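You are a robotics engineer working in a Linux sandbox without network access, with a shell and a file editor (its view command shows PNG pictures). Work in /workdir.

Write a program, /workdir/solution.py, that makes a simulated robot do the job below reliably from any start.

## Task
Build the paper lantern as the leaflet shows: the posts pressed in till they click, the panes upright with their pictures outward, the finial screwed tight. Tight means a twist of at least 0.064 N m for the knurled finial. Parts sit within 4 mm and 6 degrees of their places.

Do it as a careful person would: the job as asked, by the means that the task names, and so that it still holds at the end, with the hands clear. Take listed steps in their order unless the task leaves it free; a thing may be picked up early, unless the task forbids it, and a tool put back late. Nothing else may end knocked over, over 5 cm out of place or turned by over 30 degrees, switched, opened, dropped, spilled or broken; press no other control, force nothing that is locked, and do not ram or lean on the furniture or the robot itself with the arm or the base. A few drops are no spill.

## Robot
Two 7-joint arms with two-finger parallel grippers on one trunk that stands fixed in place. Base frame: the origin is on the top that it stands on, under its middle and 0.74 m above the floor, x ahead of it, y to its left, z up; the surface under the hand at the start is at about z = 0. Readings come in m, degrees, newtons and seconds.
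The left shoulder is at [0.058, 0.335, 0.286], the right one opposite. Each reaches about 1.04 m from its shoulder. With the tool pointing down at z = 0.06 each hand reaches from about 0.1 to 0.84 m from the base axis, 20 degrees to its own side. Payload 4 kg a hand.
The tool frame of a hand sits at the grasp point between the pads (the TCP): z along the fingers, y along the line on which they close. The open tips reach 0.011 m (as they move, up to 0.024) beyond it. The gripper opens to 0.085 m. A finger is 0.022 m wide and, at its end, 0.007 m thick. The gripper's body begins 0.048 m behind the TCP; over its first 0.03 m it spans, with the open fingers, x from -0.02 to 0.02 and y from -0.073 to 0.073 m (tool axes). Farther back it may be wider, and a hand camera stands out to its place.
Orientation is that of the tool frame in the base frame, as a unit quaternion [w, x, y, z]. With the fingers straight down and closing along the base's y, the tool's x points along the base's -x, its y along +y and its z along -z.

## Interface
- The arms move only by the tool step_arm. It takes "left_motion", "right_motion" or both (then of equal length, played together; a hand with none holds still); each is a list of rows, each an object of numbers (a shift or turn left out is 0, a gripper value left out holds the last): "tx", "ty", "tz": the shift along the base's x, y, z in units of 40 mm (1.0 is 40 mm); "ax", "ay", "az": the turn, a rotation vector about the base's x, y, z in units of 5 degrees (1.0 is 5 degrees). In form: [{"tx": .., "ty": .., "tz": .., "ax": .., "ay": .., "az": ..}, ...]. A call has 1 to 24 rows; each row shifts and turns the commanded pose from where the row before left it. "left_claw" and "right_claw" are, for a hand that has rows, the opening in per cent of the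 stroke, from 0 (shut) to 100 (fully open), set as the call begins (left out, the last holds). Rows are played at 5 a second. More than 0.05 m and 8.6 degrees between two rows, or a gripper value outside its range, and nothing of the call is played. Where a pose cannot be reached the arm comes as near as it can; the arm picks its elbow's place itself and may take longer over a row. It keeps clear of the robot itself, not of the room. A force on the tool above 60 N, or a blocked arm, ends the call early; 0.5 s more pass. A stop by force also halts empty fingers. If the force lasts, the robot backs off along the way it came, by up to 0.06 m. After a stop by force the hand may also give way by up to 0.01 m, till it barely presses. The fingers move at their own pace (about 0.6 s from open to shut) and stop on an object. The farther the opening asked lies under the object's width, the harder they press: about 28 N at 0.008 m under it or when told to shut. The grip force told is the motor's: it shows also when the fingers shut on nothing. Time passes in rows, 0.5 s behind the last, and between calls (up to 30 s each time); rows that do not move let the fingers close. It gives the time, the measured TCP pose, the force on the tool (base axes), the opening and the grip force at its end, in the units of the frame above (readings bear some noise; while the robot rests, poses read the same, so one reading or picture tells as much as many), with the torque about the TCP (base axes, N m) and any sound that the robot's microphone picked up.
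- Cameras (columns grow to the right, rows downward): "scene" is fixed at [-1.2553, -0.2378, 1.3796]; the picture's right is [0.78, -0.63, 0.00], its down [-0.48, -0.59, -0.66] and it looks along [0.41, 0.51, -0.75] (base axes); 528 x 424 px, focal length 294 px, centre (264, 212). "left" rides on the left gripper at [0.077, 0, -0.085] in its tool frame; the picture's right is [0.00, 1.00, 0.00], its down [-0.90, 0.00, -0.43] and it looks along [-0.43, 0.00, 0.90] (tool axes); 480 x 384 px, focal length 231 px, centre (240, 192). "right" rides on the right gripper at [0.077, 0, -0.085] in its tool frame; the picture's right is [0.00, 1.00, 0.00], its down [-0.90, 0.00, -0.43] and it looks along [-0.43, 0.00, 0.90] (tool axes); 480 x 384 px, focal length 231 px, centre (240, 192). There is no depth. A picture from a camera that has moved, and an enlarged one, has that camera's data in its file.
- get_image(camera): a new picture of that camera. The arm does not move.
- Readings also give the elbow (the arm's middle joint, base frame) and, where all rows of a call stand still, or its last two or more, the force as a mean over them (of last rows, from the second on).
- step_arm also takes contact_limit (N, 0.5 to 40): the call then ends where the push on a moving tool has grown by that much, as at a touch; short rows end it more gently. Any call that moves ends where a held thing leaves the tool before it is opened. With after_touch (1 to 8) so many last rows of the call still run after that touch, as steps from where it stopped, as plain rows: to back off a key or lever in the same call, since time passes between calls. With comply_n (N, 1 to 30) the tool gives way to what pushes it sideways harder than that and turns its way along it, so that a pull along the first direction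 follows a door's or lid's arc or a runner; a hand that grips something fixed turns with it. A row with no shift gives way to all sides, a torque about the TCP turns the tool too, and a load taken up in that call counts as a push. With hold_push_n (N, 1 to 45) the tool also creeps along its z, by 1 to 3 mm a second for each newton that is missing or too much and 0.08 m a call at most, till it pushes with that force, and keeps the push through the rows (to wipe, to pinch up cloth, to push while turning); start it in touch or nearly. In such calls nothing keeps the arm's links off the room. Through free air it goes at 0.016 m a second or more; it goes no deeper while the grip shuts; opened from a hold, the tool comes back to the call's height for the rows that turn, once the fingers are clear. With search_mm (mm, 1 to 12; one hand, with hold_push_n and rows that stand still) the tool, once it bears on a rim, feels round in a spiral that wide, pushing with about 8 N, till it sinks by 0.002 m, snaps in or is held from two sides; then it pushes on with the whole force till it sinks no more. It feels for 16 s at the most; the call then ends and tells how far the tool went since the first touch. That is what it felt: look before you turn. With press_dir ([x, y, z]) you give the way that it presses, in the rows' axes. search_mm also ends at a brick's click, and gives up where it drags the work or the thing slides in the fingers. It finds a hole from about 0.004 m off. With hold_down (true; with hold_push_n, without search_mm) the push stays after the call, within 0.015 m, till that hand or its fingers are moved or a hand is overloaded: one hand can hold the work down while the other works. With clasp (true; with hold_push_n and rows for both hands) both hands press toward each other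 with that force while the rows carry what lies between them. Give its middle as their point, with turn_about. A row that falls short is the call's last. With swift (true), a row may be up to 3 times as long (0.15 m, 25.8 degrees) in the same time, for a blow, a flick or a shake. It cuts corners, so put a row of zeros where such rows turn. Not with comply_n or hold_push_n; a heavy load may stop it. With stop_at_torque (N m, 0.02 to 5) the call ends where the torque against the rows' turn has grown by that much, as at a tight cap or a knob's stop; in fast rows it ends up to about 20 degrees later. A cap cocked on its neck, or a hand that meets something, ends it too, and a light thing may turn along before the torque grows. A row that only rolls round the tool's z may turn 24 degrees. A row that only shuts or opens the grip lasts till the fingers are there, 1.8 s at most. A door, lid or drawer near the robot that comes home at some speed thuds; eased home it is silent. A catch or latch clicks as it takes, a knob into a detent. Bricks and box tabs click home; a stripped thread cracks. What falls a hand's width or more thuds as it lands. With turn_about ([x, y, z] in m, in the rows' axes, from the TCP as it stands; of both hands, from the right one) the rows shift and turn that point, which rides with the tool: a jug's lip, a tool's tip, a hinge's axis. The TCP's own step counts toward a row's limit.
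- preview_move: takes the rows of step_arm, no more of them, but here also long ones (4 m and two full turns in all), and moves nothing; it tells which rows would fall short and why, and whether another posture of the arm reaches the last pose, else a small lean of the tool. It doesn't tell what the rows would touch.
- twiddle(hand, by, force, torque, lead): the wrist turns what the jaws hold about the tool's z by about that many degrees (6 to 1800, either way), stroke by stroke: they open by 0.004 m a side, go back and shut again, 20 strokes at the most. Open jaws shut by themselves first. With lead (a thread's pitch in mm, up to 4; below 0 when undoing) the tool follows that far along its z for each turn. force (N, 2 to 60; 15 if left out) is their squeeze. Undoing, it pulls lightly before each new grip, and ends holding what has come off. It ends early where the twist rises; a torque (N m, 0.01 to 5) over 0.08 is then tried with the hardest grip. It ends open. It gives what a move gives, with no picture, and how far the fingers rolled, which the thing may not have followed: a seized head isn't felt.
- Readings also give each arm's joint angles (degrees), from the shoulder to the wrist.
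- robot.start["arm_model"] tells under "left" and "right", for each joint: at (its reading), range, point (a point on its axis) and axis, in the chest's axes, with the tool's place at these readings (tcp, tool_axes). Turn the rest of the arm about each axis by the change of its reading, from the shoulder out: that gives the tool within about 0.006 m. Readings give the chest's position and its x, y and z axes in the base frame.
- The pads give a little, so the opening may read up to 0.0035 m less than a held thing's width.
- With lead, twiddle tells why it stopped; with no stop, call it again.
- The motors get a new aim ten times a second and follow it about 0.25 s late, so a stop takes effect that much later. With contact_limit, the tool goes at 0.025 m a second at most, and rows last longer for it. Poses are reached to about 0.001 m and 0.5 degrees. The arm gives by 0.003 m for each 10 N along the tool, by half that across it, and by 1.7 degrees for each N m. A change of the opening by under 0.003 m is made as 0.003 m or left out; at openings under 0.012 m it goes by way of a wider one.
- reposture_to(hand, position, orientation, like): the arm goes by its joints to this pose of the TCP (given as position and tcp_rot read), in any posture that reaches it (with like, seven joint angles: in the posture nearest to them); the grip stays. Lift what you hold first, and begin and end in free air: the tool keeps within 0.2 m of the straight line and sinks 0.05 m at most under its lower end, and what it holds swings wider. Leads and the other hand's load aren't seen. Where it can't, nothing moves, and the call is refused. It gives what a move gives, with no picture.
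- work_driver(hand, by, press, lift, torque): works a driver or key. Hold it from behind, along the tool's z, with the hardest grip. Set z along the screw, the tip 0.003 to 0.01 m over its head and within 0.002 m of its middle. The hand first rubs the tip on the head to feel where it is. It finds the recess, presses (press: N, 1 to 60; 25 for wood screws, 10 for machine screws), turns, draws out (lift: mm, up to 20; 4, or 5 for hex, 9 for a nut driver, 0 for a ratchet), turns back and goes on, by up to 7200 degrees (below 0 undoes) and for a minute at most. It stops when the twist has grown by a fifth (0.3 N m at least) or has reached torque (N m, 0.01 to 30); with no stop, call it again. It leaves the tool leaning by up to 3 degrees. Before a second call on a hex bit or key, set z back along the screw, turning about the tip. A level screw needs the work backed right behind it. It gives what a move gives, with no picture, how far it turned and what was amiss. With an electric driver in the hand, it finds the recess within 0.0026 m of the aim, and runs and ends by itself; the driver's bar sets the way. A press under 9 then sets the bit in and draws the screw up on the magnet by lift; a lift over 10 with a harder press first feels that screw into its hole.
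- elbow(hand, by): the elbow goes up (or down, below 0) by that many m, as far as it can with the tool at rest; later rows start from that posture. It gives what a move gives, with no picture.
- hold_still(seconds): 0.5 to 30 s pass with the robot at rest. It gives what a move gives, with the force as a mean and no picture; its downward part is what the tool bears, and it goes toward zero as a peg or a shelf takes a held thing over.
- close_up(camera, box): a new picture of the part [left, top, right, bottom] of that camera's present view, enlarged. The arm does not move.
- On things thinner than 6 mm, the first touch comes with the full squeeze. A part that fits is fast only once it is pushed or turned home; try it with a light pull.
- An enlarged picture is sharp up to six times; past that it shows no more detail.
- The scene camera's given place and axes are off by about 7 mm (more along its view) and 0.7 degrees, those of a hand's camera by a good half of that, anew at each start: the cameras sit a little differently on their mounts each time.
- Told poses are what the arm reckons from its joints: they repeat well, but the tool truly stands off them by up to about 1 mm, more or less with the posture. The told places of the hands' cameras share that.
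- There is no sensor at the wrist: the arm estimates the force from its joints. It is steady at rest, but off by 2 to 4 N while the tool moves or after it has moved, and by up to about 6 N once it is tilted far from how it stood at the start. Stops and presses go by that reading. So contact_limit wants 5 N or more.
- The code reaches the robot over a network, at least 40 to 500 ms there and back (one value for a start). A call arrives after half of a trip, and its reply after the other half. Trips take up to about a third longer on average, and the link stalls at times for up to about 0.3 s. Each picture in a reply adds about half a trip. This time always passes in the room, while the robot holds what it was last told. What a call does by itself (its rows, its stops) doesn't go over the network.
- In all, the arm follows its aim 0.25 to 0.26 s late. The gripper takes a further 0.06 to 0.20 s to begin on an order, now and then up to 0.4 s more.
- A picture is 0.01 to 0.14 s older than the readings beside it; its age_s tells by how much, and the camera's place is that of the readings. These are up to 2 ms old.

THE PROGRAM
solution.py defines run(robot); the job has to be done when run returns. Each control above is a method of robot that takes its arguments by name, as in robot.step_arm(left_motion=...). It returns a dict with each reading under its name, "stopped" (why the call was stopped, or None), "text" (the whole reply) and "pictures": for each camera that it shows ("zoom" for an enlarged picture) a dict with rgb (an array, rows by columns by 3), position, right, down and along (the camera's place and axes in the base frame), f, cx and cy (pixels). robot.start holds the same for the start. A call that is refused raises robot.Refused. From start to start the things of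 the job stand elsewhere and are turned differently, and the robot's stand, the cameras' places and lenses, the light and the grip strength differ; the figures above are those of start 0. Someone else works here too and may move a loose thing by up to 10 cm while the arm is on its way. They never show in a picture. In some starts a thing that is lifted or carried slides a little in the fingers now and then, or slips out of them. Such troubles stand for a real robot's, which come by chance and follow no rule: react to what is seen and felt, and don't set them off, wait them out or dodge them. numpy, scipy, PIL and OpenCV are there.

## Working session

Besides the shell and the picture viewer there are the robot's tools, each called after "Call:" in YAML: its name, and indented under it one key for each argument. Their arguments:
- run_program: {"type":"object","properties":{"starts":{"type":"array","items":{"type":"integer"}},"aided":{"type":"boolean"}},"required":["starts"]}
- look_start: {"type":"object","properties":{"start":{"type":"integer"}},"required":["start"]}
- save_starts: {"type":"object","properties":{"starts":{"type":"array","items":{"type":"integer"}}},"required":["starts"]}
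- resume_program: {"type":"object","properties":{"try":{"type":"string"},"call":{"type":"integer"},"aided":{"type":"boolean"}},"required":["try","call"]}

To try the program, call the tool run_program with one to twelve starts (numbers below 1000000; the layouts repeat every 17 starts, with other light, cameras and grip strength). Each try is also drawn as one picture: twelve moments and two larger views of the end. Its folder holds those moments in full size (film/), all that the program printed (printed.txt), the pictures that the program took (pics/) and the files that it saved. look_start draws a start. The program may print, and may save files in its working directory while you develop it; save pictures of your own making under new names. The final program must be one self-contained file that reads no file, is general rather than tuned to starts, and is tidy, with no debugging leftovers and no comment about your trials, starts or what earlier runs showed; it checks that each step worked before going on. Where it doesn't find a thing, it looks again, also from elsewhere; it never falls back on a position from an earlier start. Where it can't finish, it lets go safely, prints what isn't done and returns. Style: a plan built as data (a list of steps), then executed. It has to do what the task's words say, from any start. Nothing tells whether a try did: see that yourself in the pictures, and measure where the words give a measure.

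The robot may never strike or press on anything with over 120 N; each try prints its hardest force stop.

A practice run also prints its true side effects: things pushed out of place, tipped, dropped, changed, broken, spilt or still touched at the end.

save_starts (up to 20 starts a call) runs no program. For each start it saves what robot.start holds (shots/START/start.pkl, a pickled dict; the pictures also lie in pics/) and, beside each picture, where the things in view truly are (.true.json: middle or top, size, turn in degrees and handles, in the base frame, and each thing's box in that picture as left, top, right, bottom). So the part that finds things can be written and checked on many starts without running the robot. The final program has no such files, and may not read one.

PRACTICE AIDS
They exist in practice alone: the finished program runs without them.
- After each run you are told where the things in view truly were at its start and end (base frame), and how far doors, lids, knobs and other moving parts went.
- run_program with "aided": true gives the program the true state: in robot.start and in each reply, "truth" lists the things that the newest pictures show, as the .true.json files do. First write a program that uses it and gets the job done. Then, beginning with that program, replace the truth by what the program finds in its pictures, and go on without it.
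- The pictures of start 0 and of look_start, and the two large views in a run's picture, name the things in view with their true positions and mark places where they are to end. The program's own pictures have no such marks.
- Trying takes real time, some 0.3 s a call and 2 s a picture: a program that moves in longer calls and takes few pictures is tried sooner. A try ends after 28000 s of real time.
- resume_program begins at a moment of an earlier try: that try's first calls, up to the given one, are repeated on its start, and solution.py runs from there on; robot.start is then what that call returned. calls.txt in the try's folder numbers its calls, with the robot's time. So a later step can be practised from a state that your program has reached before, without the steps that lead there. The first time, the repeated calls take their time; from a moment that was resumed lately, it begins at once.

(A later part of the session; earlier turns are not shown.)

```bash
cd /workdir && cat src/40_scene.py
```

```text
# ---------------------------------------------------------------- the workplace

GOOD_FIT, CLEAR_FIT = 0.5, 0.7
VIEW_SPREAD = (0.4, 0.4, 0.4, 0.04, 0.04, 0.04)
LIFTS = np.array([0.0, 0.04, 0.08, 0.13, 0.19, 0.26, 0.34])


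class Terrain:
    """The bare table, and heights to keep above: over clutter on it and over all beyond it."""

    CELL, CLUTTER, BEYOND = 0.01, 0.065, 0.3
    middle, radius = WORK_CENTRE, math.inf

    def __init__(self):
        ticks = np.arange(-0.95, 0.95, self.CELL)
        self.grid = np.dstack(np.meshgrid(ticks, ticks, [0.0])) + WORK_CENTRE
        self.bare = np.zeros(self.grid.shape[:2], bool)
        self.clutter, self.beyond = self.bare.copy(), self.bare.copy()
        self.height = np.zeros(self.bare.shape)

    def spread(self, cells):
        """Each cell's distance from the nearest of some cells."""
        return cv2.distanceTransform(np.uint8(~cells), cv2.DIST_L2, 3).clip(0, 1e3) * self.CELL

    def chart(self, views, things):
        """Reads the bare table, its edge and the clutter on it from wide views."""
        sights = [evidence([view], [view.depth_map(things)], "table", self.grid) for view in views]
        table, seen = np.max(sights, axis=0)
        self.bare = table > 0.5
        roomy = np.uint8(self.spread(~self.bare) > 0.02)
        _, labels, stats, _ = cv2.connectedComponentsWithStats(roomy)
        large = np.isin(labels, 1 + np.flatnonzero(stats[1:, cv2.CC_STAT_AREA] > 100))
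        outline = cv2.convexHull(cv2.findNonZero(np.uint8(self.spread(large) <= 0.03)))
        self.beyond = cv2.fillConvexPoly(np.zeros(large.shape, np.uint8), outline, 1) == 0
        self.clutter = (seen > 0) & ~self.bare & ~self.beyond
        self.discount(things)

    def discount(self, things):
        """Takes known things out of the clutter, and with them whatever is too small to count."""
        for thing in things:
            self.clutter &= thing.distance(self.grid + 0.012 * UP) > 0.03
        self.clutter &= self.spread(self.spread(~self.clutter) > 0.03) < 0.05
        heaps = self.CLUTTER * np.clip(1.5 - self.spread(self.clutter) / 0.02, 0, 1)
        walls = np.minimum(6 * self.spread(~self.beyond), self.BEYOND)
        self.height = np.maximum(heaps, walls)

    def match(self, thing):
        """The pose in which a large thing covers most clutter; None where it covers little."""
        count = math.ceil(thing.radius / self.CELL) + 3
        patch = np.dstack(np.meshgrid(*[np.arange(-count, count + 1) * self.CELL] * 2, [1 * MM]))
        best = 0.6, None
        for yaw in range(0, int(thing.period), 3):
            outside = thing.solids[0].distance(apply(turn(z=-yaw), patch))
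            inner, ring = np.float32(outside < 0), np.float32((outside > 0) & (outside < 0.03))
            kernel = inner / inner.sum() - 0.3 * ring / ring.sum()
            score = cv2.filter2D(np.float32(self.clutter), -1, kernel)
            peak = np.unravel_index(score.argmax(), score.shape)
            if score[peak] > best[0]:
                best = score[peak], shift(*self.grid[peak]) @ turn(z=yaw)
        return best[1]

    def cells(self, points):
        index = np.rint((points - self.grid[0, 0]) / self.CELL).astype(int)
        index = index.clip(0, len(self.grid) - 1)
        return index[..., 1], index[..., 0]

    def distance(self, points):
        return points[:, 2] - self.height[self.cells(points)]

    def spare(self):
        """How far each cell is from anything but bare table."""
        return self.spread(~self.bare | (self.height > 0))


class Workplace:
    """What is known of the things on the table, and the ways to look at and get about them."""

    def __init__(self, robot):
        self.rig = Rig(robot)
        self.base, self.leaflet = make_base(), make_leaflet()
        self.post_rack, self.pane_rack = make_post_rack(), make_pane_rack()
        self.posts = [make_post() for _ in SOCKETS]
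        self.panes = {picture: Pane(picture, paint) for picture, paint in PANE_PAINTS.items()}
        self.tea_light, self.roof, self.finial = make_tea_light(), make_roof(), make_finial()
        self.parts = [*self.posts, self.tea_light, *self.panes.values(), self.roof, self.finial]
        self.terrain = Terrain()

    def known(self, *but):
        """The things whose places are known, but for some and what they carry."""
        things = [self.base, self.leaflet, self.post_rack, self.pane_rack, *self.parts]
        return [t for t in things if t.pose is not None and t not in but and t.carrier not in but]

    def load(self, carrier):
        return [part for part in self.parts if part.pose is not None and part.carrier is carrier]

    # ------------------------------------------------------------ getting about

    def obstacles(self, hand):
        return self.known(hand) + self.rig.stand + self.rig.other(hand).body()

    def passable(self, hand, start, goals, opening):
        """Whether hand and load keep well off all things on the way through the goals."""
        things = self.known(hand) + [self.terrain]
        robot = self.rig.stand + self.rig.other(hand).body()
        ends = start, goals[-1]
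        least_swing = min(0.14, *(hand.swing(pose) - MM for pose in ends))
        least_room = max(-4 * MM, min(0, *(clearance(p, opening, robot)[0] - MM for p in ends)))
        for pose in hand.course(start, goals):
            if (hand.swing(pose) < least_swing or clearance(pose, opening, things)[0] < 0.02
                    or clearance(pose, opening, robot)[0] < least_room):
                return False
            if hand.held:
                dots = apply(pose @ hand.held.pose, hand.held.solids[0].dots(0.012))
                if room(dots, things).min() < 0.02 or room(dots, robot).min() < 0.005:
                    return False
        return True

    def way_to(self, hand, goal, opening, onward=()):
        """Poses that lead up, across and down to a goal, as low and straight as is safe."""
        start = hand.aim
        for via in hand.detours(start, goal):
            refusals = 0
            for z in min(start[2, 3], goal[2, 3]) + LIFTS:
                first, *across = [at_height(p, max(z, p[2, 3])) for p in [start, *via, goal]]
                up = [first] if z > start[2, 3] + MM else []
                down = [goal] if z > goal[2, 3] + MM else []
                way = up + across + down
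                if refusals < 2 and self.passable(hand, first, across, max(hand.opening, opening)):
                    if hand.can_follow(way + list(onward)):
                        return way
                    refusals += 1
        return []

    def travel(self, hand, goal, opening=None, onward=()):
        """Moves to a goal, if there is a safe way to it and the arm could go onward from there."""
        if hand.flipped and not hand.held:
            self.park(hand)
        way = self.way_to(hand, goal, opening or 0.0, onward)
        if not way and hand.twisted:
            self.park(hand)
            way = self.way_to(hand, goal, opening or 0.0, onward)
        if way:
            hand.sweep(way, opening)
        return bool(way) and (not onward or hand.can_follow(onward))

    def must_travel(self, hand, goal):
        if not self.travel(hand, goal):
            self.park(self.rig.other(hand))
            self.park(hand)
            if not self.travel(hand, goal):
                raise NoGrasp(f"there is no free way for the {hand.name} hand")

    def rise(self, hand, height, step=0.015):
        """Lifts a hand straight up; slantwise or turning where the arm cannot do that."""
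        slants = [(0, 0), *itertools.product((10, 25, 50), range(0, 360, 45))]
        ways = [apply(turn(z=heading), [math.tan(math.radians(slant)), 0, 1])
                for slant, heading in slants]
        goals = [moved(hand.aim, height * way) for way in ways]
        if not hand.held:
            goals += [plumb(goals[0]) @ turn(z=roll) for roll in (0, 45, -45, 90, -90)]
        hand.move(next((goal for goal in goals if hand.can_follow([goal])), goals[0]), step=step)

    def perch(self, hand, forward, sideways, lean=2.0):
        """A pose high over the table, with the camera looking toward the other arm."""
        return shift(forward, hand.side * sideways, 0.42) @ pointing_down(-90 * hand.side, lean)

    def park(self, hand):
        """Takes a hand out of the way, and its arm into an easy posture."""
        lantern = 0.0 if self.base.pose is None else hand.side * self.base.pose[1, 3]
        goal = self.perch(hand, 0.37, max(0.57, lantern + 0.47))
        if gap(hand.pose, goal)[0] > 0.02:
            way = self.way_to(hand, goal, 0.0)
            if way:
                hand.sweep(way)
            else:
                self.rise(hand, max(0.25 - hand.aim[2, 3], 0.0), 0.04)
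                with contextlib.suppress(Trouble):
                    self.rise(hand, max(0.36 - hand.aim[2, 3], 0.0), 0.04)
                hand.untwist(goal)
        if hand.twisted:
            hand.untwist(goal)

    # ------------------------------------------------------------ looking

    def vantages(self, hand, points, distances, leans, ignored=()):
        """Poses from which a free hand sees the points, as (worth, heading, pose)."""
        target = (points.min(0) + points.max(0)) / 2
        obstacles = self.obstacles(hand)
        found = []
        for heading, distance, lean in itertools.product(range(0, 360, 20), distances, leans):
            pose = hand.viewpoint(target, distance, heading, lean)
            strain = hand.strain(pose)
            if strain < 0.85 and clearance(pose, STROKE, obstacles + [self.terrain])[0] > 0.025:
                eye = apply(pose, hand.camera[:3, 3])
                entries = [t.entry(eye, points - eye) for t in obstacles if t not in ignored]
                seen = np.mean(np.min(entries, axis=0) > 0.98)
                found.append((seen - 0.3 * strain - 0.6 * distance / distances[0], heading, pose))
        return found

    def tour(self, hand, things, distances, leans, earlier=(), along=np.zeros(3)):
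        """Views of some things, one for each distance, from new headings or along a line."""
        points = np.vstack([thing.extent for thing in things])
        self.park(self.rig.other(hand))
        views, headings = [], [azimuth(view.camera[:3, 2]) for view in earlier]
        for distance in distances:
            def worth(vantage):
                apart = min([abs(wrap(vantage[1] - h)) for h in headings] + [100])
                facing = abs((vantage[2] @ hand.camera)[:3, 2] @ along)
                return vantage[0] + apart / 100 + 2 * facing - gap(hand.pose, vantage[2])[1] / 700

            ranges = distance * np.array([1, 1.35, 1.8])
            vantages = self.vantages(hand, points, ranges, leans, things)
            for _, heading, pose in sorted(vantages, key=worth, reverse=True)[:4]:
                if self.travel(hand, pose, STROKE):
                    views.append(hand.look(points, 1.2 + 0.03 / np.ptp(points, axis=0).max()))
                    headings.append(heading)
                    break
        return views

    def free_hands(self):
        return [hand for hand in self.rig.hands if not hand.held]

    def hands_by_distance(self, point):
        return sorted(self.rig.hands, key=lambda hand: np.linalg.norm(hand.pose[:3, 3] - point))

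    def nearest_hand(self, point):
        """The free hand that works most easily over a point."""
        def unease(hand):
            return abs(np.linalg.norm((point - hand.shoulder)[:2]) - 0.36)
        return min(self.free_hands(), key=unease)

    def survey(self, forward=0.3):
        """Wide views of the whole work area from the free hands."""
        views = []
        for hand in sorted(self.rig.hands, key=lambda hand: -hand.side * hand.pose[1, 3]):
            self.park(hand)
        for hand in self.free_hands():
            for sideways, lean in ((0.52, 2.0), (0.12, 12.0)):
                if self.travel(hand, self.perch(hand, forward, sideways, lean), STROKE):
                    views.append(hand.look())
            self.park(hand)
        return views

    def spot(self, thing, views, centre, radius, rests, ruled_out=()):
        """Puts a thing where its colours are best seen; tells whether they are seen at all."""
        others = self.known(thing) + list(ruled_out)
        pose, score = max((search(views, thing, rest, centre, radius, others) for rest in rests),
                          key=lambda found: found[1])
        if score > 0.08:
            thing.pose, thing.carrier, thing.askew = pose, None, False
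        return score > 0.08

    def looseness(self, thing):
        """How far a thing at rest may be from where it is thought to be."""
        if thing.carrier is self.pane_rack:
            return 1.2, 1.5, 0.3, 0.3, 1.2, 1
        if thing.carrier is self.post_rack:
            return 1.5, 1.5, 0.3, 0.5, 0.5, 2.5
        if thing.holder:
            return 4, 1, 4, 2, 4, 2
        if thing.askew:
            return 2.5, 2.5, 2.5, 3, 3, 3
        yaw = 0 if thing.round and thing.upright else min(12.0, 0.25 / thing.radius)
        return 4.5, 4.5, 0.3, 0, 0, yaw

    def refine(self, thing, views, spread, reach):
        """Fits a thing to the views; gives the share of its outline that is really there."""
        unknowns = [Unknown(thing, spread, shift(*apply(thing.pose, thing.centre)))]
        unknowns += [Unknown(view, VIEW_SPREAD) for view in views[1:]]
        return fit(views, [thing], unknowns, self.known(thing) + self.load(thing), reach)[thing]

    def open_ground(self, points):
        """Which points lie on the table, and not under the leaflet."""
        on_table = ~self.terrain.beyond[self.terrain.cells(points)]
        return on_table & (self.leaflet.distance(points + MM * UP) > 0)

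    def track_down(self, part, views, centre, radius, ruled_out=()):
        """Gives a part the pose, in any attitude, that suits the views best; tells how well."""
        others = self.known(part) + list(ruled_out)
        stray = Stray(views, part, centre, radius, others, self.open_ground)

        def trial():
            support = self.refine(part, views, self.looseness(part), 14 * MM)
            score = stray.score(part.pose)
            return support + score, support * (score > 0.08)

        poses = stray.poses(8)
        if not poses:
            return 0.0
        part.carrier, part.askew = None, True
        best_outcome([part, *views], poses, trial)
        return best_outcome([part, *views], slid(part.pose), trial)[1]

    def settle(self, part, views):
        """Gives a part the pose, at rest on the table, that suits best; tells how well."""
        centre = part.middle
        poses = [part.pose for rest in part.rests if self.spot(part, views, centre, 0.03, [rest])]
        if not poses:
            return 0.0
        return best_outcome([part, *views], poses,
                            lambda: self.refine(part, views, self.looseness(part), 14 * MM))

    def inspect(self, thing):
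        """Looks closely where a thing seems to be; gives the views if it is there."""
        centre, distance = thing.middle, 0.19 + 1.2 * thing.radius
        hand = self.nearest_hand(centre)
        views = self.tour(hand, [thing, *self.load(thing)], (distance,) * 2, (-12, 5))
        if not views:
            return []
        if thing not in self.parts:
            support = self.refine(thing, views, self.looseness(thing), 14 * MM)
        else:
            support = 0.0 if thing.passing else self.settle(thing, views)
            if support < CLEAR_FIT:
                resting = support, thing.pose, False
                views += self.tour(hand, [thing], (distance,), (-25, -12), views)
                support = self.track_down(thing, views, centre, thing.radius + 0.04)
                fallen = support - 0.05, thing.pose, True
                support, thing.pose, thing.askew = max(resting, fallen, key=lambda found: found[0])
        if support <= GOOD_FIT:
            return []
        self.terrain.discount([thing])
        if thing.round:
            # Its x axis is made to point down, as in its resting poses.
            thing.pose = thing.pose @ turn(z=azimuth(-thing.pose[2, :3]))
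        if isinstance(thing, Pane):
            thing.doubtful = True
            self.read_picture(thing, views)
        return views

    def sightings(self, last):
        """Views to search in, with the range: first around the last known place, then all over."""
        def around(point, views):
            area = fixed("area", [block(150, 150, (0, 40))], shift(*point[:2]))
            return views + self.tour(self.nearest_hand(point), [area], (0.4, 0.4), (0, 12), views)

        views = []
        for _ in range(2) if last is not None else ():
            views = around(last, views)
            yield views, last, 0.22
        yield self.survey(), WORK_CENTRE, WORK_RADIUS
        likeliest = 0.0 if last is None else last[1]
        for aside in sorted((-0.45, -0.15, 0.15, 0.45), key=lambda y: abs(y - likeliest)):
            point = WORK_CENTRE + [0, aside, 0]
            yield around(point, []), point, 0.26

    def locate(self, thing):
        """Finds a thing that is not where it was thought to be; gives close views of it."""
        believed = thing.pose
        last = thing.last_seen if believed is None else thing.middle
        for views, centre, radius in self.sightings(last):
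            ruled_out = []

            def sighted():
                if thing in self.parts and radius < WORK_RADIUS:
                    return self.track_down(thing, views, centre, radius, ruled_out) > 0.4
                return self.spot(thing, views, centre, radius, thing.rests, ruled_out)

            while len(ruled_out) < 2 and views and sighted():
                close = self.inspect(thing)
                if close:
                    return close
                ruled_out.append(fixed("mistake", thing.solids, thing.pose))
            thing.pose = believed
        raise Trouble(f"the {thing.name} is nowhere to be seen")

    def take_stock(self):
        """Finds all things roughly, in wide views."""
        views = self.survey()
        self.terrain.chart(views, [])
        self.leaflet.pose = self.terrain.match(self.leaflet)
        if self.leaflet.pose is None:
            raise Trouble("the leaflet is not to be seen")
        fit(views, [self.leaflet], [Unknown(self.leaflet, (6, 12, 0, 0, 0, 2))], (), 0.03, 4 * MM)

        def sighted(thing, attitudes=1):
            return self.spot(thing, views, WORK_CENTRE, WORK_RADIUS, thing.rests[:attitudes])

        sighted(self.base)
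        sighted(self.roof)
        for parts, rack, slots in reversed(self.racks()):
            if sighted(rack):
                for part, slot in zip(parts, slots):
                    part.pose, part.carrier = slot, rack
        sighted(self.tea_light)
        sighted(self.finial, attitudes=2)
        self.terrain.chart(views, self.known())

    def free_spots(self, part):
        """Points on the bare table, well away from all things: a few in easy reach of each arm."""
        spare = self.terrain.spare()
        points, spare = self.terrain.grid[spare > 0.035], spare[spare > 0.035]
        for thing in self.known(part) + self.rig.stand:
            margin = 0.03 if thing is self.base else 0.0
            spare = np.minimum(spare, thing.distance(points + 0.012 * UP) - margin)
        spots = []
        for hand in self.rig.hands:
            ahead, aside, _ = (points - hand.shoulder).T
            price = (((np.hypot(ahead, aside) - 0.4) / 0.15) ** 2 + np.arctan2(aside, ahead) ** 4
                     + np.linalg.norm(points - self.base.middle, axis=1) / 0.4
                     - np.minimum(spare, 0.09) / 0.03)
            price[spare < 0.035] = math.inf
            for _ in range(4):
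                for spot in spots:
                    price[np.linalg.norm(points - spot, axis=1) < 0.07] = math.inf
                if price.min(initial=math.inf) < 2:
                    spots.append(points[price.argmin()])
        return spots

    def racks(self):
        return [(self.posts, self.post_rack, POST_SLOTS),
                (list(self.panes.values()), self.pane_rack, PANE_SLOTS)]

    def base_in(self, view, rough):
        """The base's pose as one view alone shows it; None where it shows it badly."""
        base, others = self.base, self.known(self.base)
        base.pose, _ = search([view], base, np.eye(4), rough[:3, 3], 0.03, others)
        fit([view], [base], [Unknown(base, (5, 5, 5, 0, 0, 3))], others, 16 * MM)
        mark = base.marks[0].dots(4 * MM) * [1, 0.8, 1]
        mark[:, 0] = 0.5 * (mark[:, 0] + mark[:, 0].mean())
        poses = [base.pose @ turn(z=angle) for angle in SQUARE]
        whiteness = [coverage(view, apply(pose, mark), "white", ())[0] for pose in poses]
        base.pose = poses[int(np.argmax(whiteness))]
        support = fit([view], [base], [Unknown(base, (2, 2, 2, 0.3, 0.3, 1))], others)[base]
        found, base.pose = base.pose, rough
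        return found if max(whiteness) > 0.3 and support > 0.6 else None

    def calibrate(self, name):
        """Learns how a hand's camera sits on its mount, from views of the base all round."""
        hand, base = next(hand for hand in self.rig.hands if hand.name == name), self.base
        hand.lens.pose = np.eye(4)
        if base.pose is None:
            self.locate(base)
        views = self.tour(hand, [base], (0.24, 0.34, 0.24, 0.3), (0, 12))
        found = [(view, self.base_in(view, base.pose)) for view in views]
        found = [(view, pose) for view, pose in found if pose is not None]
        if len(found) < 3 or not self.reconcile(hand, *zip(*found)):
            hand.lens.pose = np.eye(4)
            self.locate(base)
            raise Trouble("the views of the base do not agree")

    def reconcile(self, hand, views, poses):
        """Fits the base and the camera's seat to all views at once; tells whether they agree."""
        base, lens = self.base, hand.lens
        terms = [np.hstack([np.eye(3, 2), -view.camera[:3, :3]]) for view in views]
        terms = np.vstack(terms + [0.1 * np.eye(5)[2:]])
        places = np.concatenate([pose[:3, 3] for pose in poses] + [np.zeros(3)])
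        solution = np.linalg.lstsq(terms, places, rcond=None)[0]
        base.pose = shift(*solution[:2]) @ turn(z=azimuth(poses[0][:3, 0]))
        lens.pose = shift(*solution[2:])
        wobbles = [Unknown(view, VIEW_SPREAD, roam=4) for view in views]
        unknowns = [Unknown(base, (3, 3, 0, 0, 0, 1), roam=0),
                    Unknown(lens, (2, 2, 3, 0.5, 0.5, 0.5), roam=0), *wobbles]
        support = fit(views, [base], unknowns, self.known(base), 8 * MM, 1.2 * MM)[base]
        return support > 0.65 and all(gap(w.frame.pose, w.start)[0] < 2 * MM for w in wobbles)

    def read_rack(self, parts, rack, slots):
        """Finds which of the parts stands in which slot of their rack, and which way round."""
        views = (rack.pose is not None and self.inspect(rack)) or self.locate(rack)
        flat = rack is self.pane_rack
        dummies = [fixed("slot", parts[0].solids, rack.pose @ slot) for slot in slots]
        if flat:
            hand = self.nearest_hand(rack.middle)
            views += self.tour(hand, dummies, (0.36,), (-25, -10), along=rack.pose[:3, 0])
        free = list(dummies)
        lost = [part for part in parts if part.pose is None]
        for part in self.load(rack) + lost:
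            shares = [face_shares(dummy, part.paint, views, dummies) for dummy in free]
            shares = [np.average(share, weights=np.abs(weight) + 1e-6) for share, weight in shares]
            if max(shares, default=0.0) > 0.2:
                slot = free.pop(int(np.argmax(shares)))
                part.pose, part.carrier = inverse(rack.pose) @ slot.pose, rack
            elif part.carrier is rack:
                part.forget()
        standing = self.load(rack)
        spread = (0.6, 1.5, 0.3, 0.3, 3, 0.7) if flat else (0.7, 0.7, 0.3, 0.7, 0.7, 2)
        unknowns = [Unknown(part, spread) for part in standing]
        support = fit(views, standing, unknowns, self.known(), 8 * MM)
        for pane in standing if flat else ():
            self.read_picture(pane, views)
            pane.doubtful = False
        for part in standing:
            if part in lost and part.last_seen is not None and support[part] < GOOD_FIT:
                part.pose = part.carrier = None

    def strip(self, pane, pose, height, paint, views):
        """The share of a paint in a level strip on the picture side of a pane at some pose."""
        grid = itertools.product([-1.2], range(-28, 29, 7), range(height - 3, height + 4, 3))
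        points = apply(pose, np.array(list(grid)) * MM)
        facing = [view for view in views if unit(pane.middle - view.eye) @ pose[:3, 0] > 0.3]
        sights = [coverage(view, points, paint, self.known(pane)) for view in facing]
        return np.mean([share for share, visible in sights if visible > 0.5] or [0.0])

    def read_picture(self, pane, views):
        """Turns a pane's pose so that its picture and the snow under it are where they show."""
        def snow(pose):
            white, coloured = (self.strip(pane, pose, 7, p, views) for p in ("paper", pane.paint))
            return white - coloured

        figure, weight = face_shares(pane, None, views, self.known())
        plain_back = (1 - np.minimum(figure / 0.14, 2)) @ weight / (np.abs(weight).sum() + 0.05)
        snows = np.array([snow(pane.world @ symmetry) for symmetry in pane.symmetries])
        scores = snows + [plain_back * flip[0, 0] + 0.1 * flip[2, 2] for flip in pane.symmetries]
        scores[0] += 0.25
        pane.pose = pane.pose @ pane.symmetries[np.argmax(scores)]
        pane.doubtful = pane.doubtful and snows[np.argmax(scores)] < 0.3

    def shows_top(self, pane, views):
        """Whether a pane's colour is seen to end at its top, from either side."""
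        def ends(pose):
            under, over = (self.strip(pane, pose, z, pane.paint, views) for z in (96, 111))
            return under - over > 0.3

        return ends(pane.world) or ends(pane.world @ turn(z=180))
```

```bash
cd /workdir && cat src/50_job.py | sed -n 1,430p
```

```text
# ---------------------------------------------------------------- the job

HOVER = 0.07
RELEASE = 0.014
PANE_ENTRY = 107 * MM
SEAT_TOLERANCE = (3 * MM, 4.5)
TIGHT = 0.1


class Job(Workplace):
    """Takes the parts and fits them to the lantern."""

    def __init__(self, robot):
        super().__init__(robot)
        self.used = collections.Counter()

    # ------------------------------------------------------------ taking a part

    def unease(self, hand, pose):
        """The price of a tool pose for the arm; infinite where it cannot be reached."""
        tilt = angle_between(pose[:3, 2], -UP)
        if tilt > 92 or (strain := max(hand.strain(pose), hand.strain(raised(pose, 0.1)))) > 0.92:
            return math.inf
        reach, _, roll, _ = hand.posture(pose)
        slant = (tilt / 90 + (tilt / 60) ** 2) * (1 + max(0.34 - reach, 0.0) / 0.04)
        return strain + slant + ((reach - 0.43) / 0.3) ** 2 + (roll / 400) ** 2

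    def crowding(self, poses, openings, obstacles):
        """The price of tool poses for their nearness to obstacles; infinite where they touch."""
        least = math.inf
        for pose, opening in itertools.product(poses, openings):
            anywhere, body = clearance(pose, opening, obstacles)
            if anywhere < 0:
                return math.inf
            least = min(least, body)
        return max(0.0, 1.0 - least / 0.015)

    def bystanders(self, hand, part):
        """All that a hand has to keep off while it works with a part."""
        return self.known(part) + self.rig.stand + [self.terrain, self.rig.other(hand).parked]

    def taking_price(self, hand, part, grasp):
        pose, others = grasp.on(part), self.bystanders(hand, part)
        coming = [pose @ shift(z=-back) for back in (0, 0.03, HOVER)]
        giver = part.holder.body() if part.holder else []
        snug = grasp.width + 5 * MM
        return max(self.crowding(coming, (snug, grasp.open_width), others + [part] + giver),
                   self.crowding([raised(pose, 0.04), raised(pose, 0.1)], [snug], others))

    def putting_price(self, hand, part, grasp, place):
        poses = [raised(place @ grasp.pose, height) for height in (0, 0.03, 0.07, 0.12)]
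        others = self.bystanders(hand, part) + [fixed(part.name, part.solids, place)]
        return self.crowding(poses, (grasp.width + 5 * MM, grasp.width + RELEASE), others)

    def grasp_plans(self, part, grasps, places):
        """Hands, grasps and places for taking a part and putting it there, the easiest first.

        The costly checks for room are made only for the plans that get to the head of the queue.
        """
        queue, serial = [], itertools.count()

        def offer(price, *plan):
            if price < math.inf:
                heapq.heappush(queue, (price, next(serial), plan))

        for hand, grasp in itertools.product(self.free_hands(), grasps):
            skew = 0.0 if part.holder else 6 * (part.world @ grasp.pose)[2, 1] ** 2
            offer(grasp.price + self.unease(hand, grasp.on(part)) + skew, hand, grasp, None, False)
        while queue:
            price, _, (hand, grasp, place, checked) = heapq.heappop(queue)
            if checked:
                yield hand, grasp, place
            elif place is not None:
                price += self.putting_price(hand, part, grasp, place)
                offer(price, hand, grasp, place, True)
            else:
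                price += self.taking_price(hand, part, grasp)
                for place in places if price < math.inf else ():
                    effort = self.unease(hand, place @ grasp.pose) + gap(part.world, place)[1] / 900
                    offer(price + effort, hand, grasp, place, False)

    def hover_over(self, part, grasps, places):
        """Brings a hand over a part by the easiest plan that its arm can see through."""
        tries = collections.Counter()
        for hand, grasp, place in self.grasp_plans(part, grasps, places):
            kind = hand, grasp.pose[:3, :3].tobytes()
            tries[kind] += 1
            if tries[kind] > 3:
                continue
            if len(tries) > 10:
                break
            if not part.holder:
                self.park(self.rig.other(hand))
            taking, putting = grasp.on(part), place @ grasp.pose
            lifted, over = raised(taking, 0.08), raised(putting, 0.08)
            onward = [taking, lifted, *hand.detours(lifted, over)[0], over, putting, over]
            if self.travel(hand, taking @ shift(z=-HOVER), grasp.open_width, onward):
                return hand, grasp, place
        raise NoGrasp(f"no hand can take the {part.name} where it is")

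    def refind(self, part):
        """Looks for a part again: first on the lantern or in the rack that it belongs to."""
        if part.holder:
            raise Trouble(f"the {part.name} is not seen where the other hand holds it")
        if part.carrier is self.base:
            self.find_lantern()
            if self.seen_in_place(part, self.close_views(part)):
                return
        for parts, rack, slots in self.racks():
            if part in parts:
                self.read_rack(parts, rack, slots)
                if part.carrier is rack:
                    return
        part.forget()
        self.locate(part)

    def recheck(self, hand, part):
        """How far the hand's camera finds a part from where it was thought to be."""
        expected = part.pose
        view = hand.look(part.extent, 1.15 + 0.015 / part.radius)
        if self.refine(part, [view], self.looseness(part), 10 * MM) < GOOD_FIT:
            part.pose = expected
            return math.inf
        return gap(expected, part.pose)[0]

    def approach(self, part, grasps, places):
        """Brings the open fingers around a part; gives the hand, the grasp and the place."""
        if part.pose is None:
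            self.refind(part)
        for _ in range(5):
            hand, grasp, place = self.hover_over(part, grasps, places())
            miss = self.recheck(hand, part)
            if miss < 8 * MM:
                goal = grasp.on(part)
                hand.move(goal @ shift(z=-0.045), step=0.02)
                if hand.feel(goal, step=5 * MM, force=9.0):
                    miss = math.inf
                else:
                    hand.home_in(goal, [0, 0, 0.01], 0.8 * MM)
                    miss = self.recheck(hand, part)
                if miss < 5 * MM:
                    return hand, grasp, place
                hand.move(goal @ shift(z=-HOVER), step=0.02)
            if miss == math.inf:
                self.refind(part)
        raise Trouble(f"the fingers do not get around the {part.name}")

    def take(self, part, grasps, places):
        """Takes a part from where it rests, or from the other hand.

        Gives the place, of those that are alike, that suits the grasp.
        """
        hand, grasp, place = self.approach(part, grasps, places)
        if grasp.plunge:
            hand.feel(hand.aim @ shift(z=grasp.plunge), step=2 * MM, force=5.0)
        hand.set_opening(grasp.clasp)
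        if not hand.holds(grasp):
            self.back_off(hand, grasp)
            if not part.holder:
                part.forget()
            raise Trouble(f"the fingers missed the {part.name}")
        giver, passing = part.holder, part.grasp
        part.pose, part.carrier, hand.held = inverse(grasp.pose), hand, part
        part.grasp, part.askew, part.presumed = grasp, False, False
        if giver:
            giver.held = None
            self.back_off(giver, passing)
            self.park(giver)
        else:
            self.draw_out(hand)
        return place

    def back_off(self, hand, grasp):
        hand.set_opening(grasp.open_width)
        hand.move(hand.aim @ shift(z=-HOVER), step=0.02)

    def draw_out(self, hand):
        """Slowly lifts the held part clear of all things; one that leans is set straight."""
        part = hand.held
        pose, dots = hand.aim @ part.pose, part.solids[0].dots(0.012)
        if pose[2, 2] > 0.99:
            pose = moved(pose, spin=np.degrees(np.cross(pose[:3, 2], UP)))
        lift, others = 0.03, self.known(hand)
        while lift < 0.13 and room(apply(raised(pose, lift), dots), others).min() < 5 * MM:
            lift += 0.01
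        way = [raised(pose, height) @ part.grasp.pose for height in (4 * MM, lift)]
        if hand.can_follow(way + [raised(way[-1], 0.05)]):
            hand.move(*way, step=0.01)
        else:
            self.rise(hand, lift, 0.01)

    # ------------------------------------------------------------ getting a better hold

    def awkwardness(self, hand, part, tool, opening):
        """The price of a tool pose at a part on the table, for the arm and for want of room."""
        price, others = self.unease(hand, tool), self.bystanders(hand, part)
        if price < math.inf:
            price += self.crowding([raised(tool, 4 * MM)], [opening], others)
        return price

    def standing_places(self, part):
        return [shift(*spot) @ turn(z=angle) for spot in self.free_spots(part) for angle in ROUND]

    def other_places(self, part):
        return [spot for spot in self.standing_places(part) if gap(spot, part.world)[0] > 0.06]

    def lying_places(self, part):
        """Poses for a part on the free table from which a slanted hand takes it most easily."""
        rest = part.resting(90)
        tools = [rest @ grasp.pose for grasp in part.grasps]
        tools = [tool for tool in tools if angle_between(tool[:3, 2], -np.array([1, 0, 1])) < 5]

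        def price(spot):
            return max(min(self.awkwardness(hand, part, shift(*roll) @ spot @ tool, STROKE)
                           for hand in self.rig.hands for tool in tools)
                       for roll in itertools.product((-0.015, 0.015), repeat=2))

        spots = sorted(self.other_places(part), key=price)
        sides = [[spot for spot in spots if spot[1, 3] * side > 0][:4] for side in (1, -1)]
        return [spot @ rest for spot in itertools.chain(*sides) if price(spot) < math.inf]

    def set_down(self, hand, place):
        self.must_travel(hand, raised(place, 0.04) @ inverse(hand.held.pose))
        self.lower(hand, raised(place, -1.5 * MM), force=10.0)
        self.let_go(hand, place, None)

    def put_away(self, hand):
        """Sets the held part down on a free spot of the table."""
        part = hand.held
        rests = [part.resting(tilt) for tilt in (0, 90, -90)]
        places = [spot @ rest for spot in self.standing_places(part) for rest in rests]

        def price(place):
            return self.awkwardness(hand, part, place @ inverse(part.pose), hand.opening)

        if min(map(price, places), default=math.inf) == math.inf:
            raise Trouble(f"there is no free spot for the {part.name}")
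        self.set_down(hand, min(places, key=price))

    def put_straight_down(self, hand):
        hand.resync()
        hand.feel(raised(hand.aim, -hand.held.extent[:, 2].min()), step=5 * MM)
        self.let_go(hand, hand.held.world, None)

    def move_aside(self, part, grasps, places):
        """Takes a part to one of some places on the table, and finds it there."""
        place = self.take(part, grasps, places)
        self.set_down(part.holder, place)
        if not self.inspect(part):
            self.locate(part)

    def stand_aside(self, part):
        self.move_aside(part, part.grasps, lambda: self.standing_places(part))

    def lay_aside(self, part):
        self.move_aside(part, part.grasps, lambda: self.lying_places(part))

    def fish_out(self, part):
        """Takes a small part out of a tight corner, by any hold, and puts it down as it is."""
        def places():
            return [spot @ part.grounded(part.world) for spot in self.other_places(part)]

        self.move_aside(part, part.rough_grasps(), places)

    def slides(self, part):
        """Level shifts that meet no obstacle and give a lying part more room, the best first."""
        things = self.known(part) + self.rig.stand
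        others = things + [self.terrain]
        dots = apply(raised(part.world, 2 * MM), part.solids[0].dots(0.01))
        least = min(room(dots, others).min(), 0.0) - 2.5 * MM

        def price(offset):
            flat = (dots + offset) * [1, 1, 0]
            low = min(thing.distance(flat + 0.01 * UP).min() for thing in things)
            high = room(np.array([(part.middle + offset) * [1, 1, 0] + 0.1 * UP]), others)[0]
            cramp = max(0.03 - low, 0) / 0.015 + max(0.1 - high, 0) / 0.02
            return cramp + np.linalg.norm(offset) / 0.1

        found = []
        for angle in range(0, 360, 15):
            for length in np.arange(1, 16) * 0.01:
                offset = apply(turn(z=angle), [length, 0, 0])
                if room(dots + offset, others).min() < least or (part.middle + offset)[0] < 0.12:
                    break
                if price(offset) < price(0 * offset) - 0.3:
                    found.append((price(offset), offset))
        return [offset for _, offset in sorted(found, key=lambda pair: pair[0])]

    def pressing_poses(self, part):
        """Hands and tool poses for pressing on a lying part with shut fingers, the best first."""
        sky, dots, found = part.middle + UP, gripper_dots(0)[0], []
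        asides = np.array([(0, 0, 0), (0, 0, 1), (0, 0, -1), (0, 1, 0), (0, -1, 0)])
        asides = asides * 0.6 * (part.corners.max(0) - part.centre)
        rays = apply(part.world, part.centre + asides) - sky
        for aside, depth, ray in zip(asides, part.entry(sky, rays), rays):
            if depth == math.inf:
                continue
            for heading, lean, side in itertools.product(ROUND, (0, 20, 40), (-20, 0, 20)):
                attitude = pointing_down(heading, -lean) @ turn(x=side)
                tips = apply(attitude, dots)
                lowest = tips[tips[:, 2] < tips[:, 2].min() + MM].mean(axis=0)
                tool = shift(*sky + depth * ray - lowest) @ attitude
                found += [(self.unease(hand, tool) + np.linalg.norm(aside) / 0.04, hand, tool)
                          for hand in self.rig.hands]
        for price, hand, tool in sorted(found, key=lambda entry: entry[0]):
            poses, others = [raised(tool, MM), raised(tool, 0.05)], self.bystanders(hand, part)
            if price < math.inf and self.crowding(poses, [0.0], others) < 1:
                yield hand, tool

    def drag_plans(self, part):
        """Hands, tool poses and shifts for sliding a lying part into the open."""
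        starts = list(itertools.islice(self.pressing_poses(part), 40))
        drop = part.extent[:, 2].min() * UP
        for offset, (hand, tool) in itertools.product(self.slides(part)[:30], starts):
            way = [moved(tool, share * (offset - drop)) for share in (0.25, 0.5, 0.75, 1)]
            others = self.bystanders(hand, part)
            if (self.unease(hand, way[-1]) < math.inf
                    and all(clearance(pose, 0.0, others)[1] > 0 for pose in way)):
                yield hand, tool, offset

    def drag_clear(self, part):
        """Slides a part that lies too close to other things, under the shut fingers."""
        for hand, tool, offset in itertools.islice(self.drag_plans(part), 0, 40, 5):
            self.park(self.rig.other(hand))
            if self.travel(hand, raised(tool, 0.05), 0.0, [tool, moved(tool, offset)]):
                hand.move(raised(tool, 0.012), step=0.02)
                hand.feel(raised(tool, -5 * MM), step=2 * MM, force=5.0)
                hand.press(7)
                hand.press(7, hand.rows([moved(hand.aim, offset)], 4 * MM))
                hand.move(raised(hand.aim, 0.06), step=0.015)
                part.pose = moved(part.pose, offset)
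                self.locate(part)
                return
        raise NoGrasp(f"the {part.name} cannot be slid clear")

    def present(self, hand):
        """Holds a part between the arms: its top toward the other hand, or else its picture."""
        part, taker = hand.held, self.rig.other(hand)
        others, sight = self.bystanders(hand, part), unit(np.array([0.0, taker.side, 0.7]))
        wanted = [grasp.pose for grasp in part.steep_grasps if not grasp.price]
        points = np.array(list(itertools.product((0.3, 0.42), (-0.1, 0.0, 0.1), (0.22, 0.28))))
        attitudes = [turn(z=taker.side * heading) @ turn(y=180 - tilt) @ turn(z=roll)
                     for heading in (45, 90) for tilt in (0, 45, 70, 90) for roll in ROUND]

        def price(tool):
            place, effort = tool @ part.pose, self.unease(hand, tool)
            if effort < math.inf and part.doubtful:
                return effort + 20 * max(0.0, 0.6 + place[:3, 0] @ sight)
            return effort + min(self.unease(taker, place @ pose) for pose in wanted)

        self.park(taker)
        tools = [shift(*point - apply(attitude @ part.pose, part.centre)) @ attitude
                 for point in points[room(points, others) > part.radius] for attitude in attitudes]
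        for tool in sorted(tools, key=price)[:20]:
            back = tool @ shift(z=-HOVER)
            roomy = self.crowding([raised(tool, -0.02), back], [STROKE], others) < 1
            if roomy and self.travel(hand, tool, onward=[back]):
                return
        raise Trouble(f"the {part.name} cannot be held out")

    def hold_out(self, part):
        """Holds a part out for the other hand, and measures it there."""
        hand = part.holder
        for _ in range(4):
            self.present(hand)
            views = [hand.look(part.extent, 1.3)] + self.watch(hand, part.extent, [(0, hand.side)])
            self.park(self.rig.other(hand))
            trial = functools.partial(self.refine, part, views, (3, 3, 3, 4, 4, 4), 12 * MM)
            if best_outcome([part, *views], slid(part.pose), trial) < GOOD_FIT:
                raise Trouble(f"the {part.name} is not seen clearly in the fingers")
            if not part.doubtful:
                return
            self.read_picture(part, views)
            hold = inverse(part.pose)
            part.grasp = min(part.passing, key=lambda grasp: np.dot(gap(grasp.pose, hold), (1, MM)))
            if part.ready:
                return
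        raise Trouble(f"the picture on the {part.name} cannot be made out")

    def hand_round(self, part):
        """Takes a part by any hold that serves, so that the other hand can take a better one."""
        self.take(part, part.passing, lambda: [raised(part.world, 0.1)])
        self.hold_out(part)

    # ------------------------------------------------------------ lining it up

    def framework(self):
        """The base and the posts that stand in it."""
        return [self.base] + [post for post in self.posts if post.carrier is self.base]

    def anchor(self):
        """The frame that the next part is fitted to, and the things that show where it is."""
        if self.roof.carrier is self.base:
            return self.roof, [self.roof]
        return self.base, self.framework()

    def find_lantern(self):
        """Finds the lantern after it has been moved."""
        before = self.base.pose
        self.locate(self.base)
        alike = [self.base.pose @ turn(z=angle) for angle in SQUARE]
        self.base.pose = min(alike, key=lambda pose: gap(before, pose)[1])

    def watch(self, hand, points, directions):
        """The other hand's view of some points, best in one of some directions."""
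        observer = self.rig.other(hand)

        def worth(vantage):
            seen, heading, pose = vantage
            facing = max(math.cos(math.radians(heading - azimuth(way))) for way in directions)
            return seen + 0.6 * facing + 0.3 * (gap(observer.pose, pose)[0] < 0.02)

        vantages = self.vantages(observer, points, (0.38, 0.46), (-30, -15), [hand.held])
        for _, _, pose in sorted(vantages, key=worth, reverse=True)[:5]:
            if gap(observer.pose, pose)[0] < 0.02 or self.travel(observer, pose, STROKE):
                return [observer.look(points, 1.2)]
        return []

    def surroundings(self, part, place):
        """The points that a picture of a part over its place should hold."""
        seat = apply(self.base.world @ place, part.corners)
        level = max(seat[:, 2].min(), min(seat[:, 2].max(), part.extent[:, 2].min() - 0.015))
        halves = np.abs(part.corners[:, :2]).max(0) / MM + 22
        rim = apply(self.base.world @ place, block(*halves, 1).corners)
        return np.vstack([part.extent, rim * [1, 1, 0] + level * UP])

    def measure(self, hand, views):
        """Fits the held part and the lantern to the views, of which the first is the hand's own.

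        The part may have slid up or down in the fingers, so the fit starts from several heights.
```

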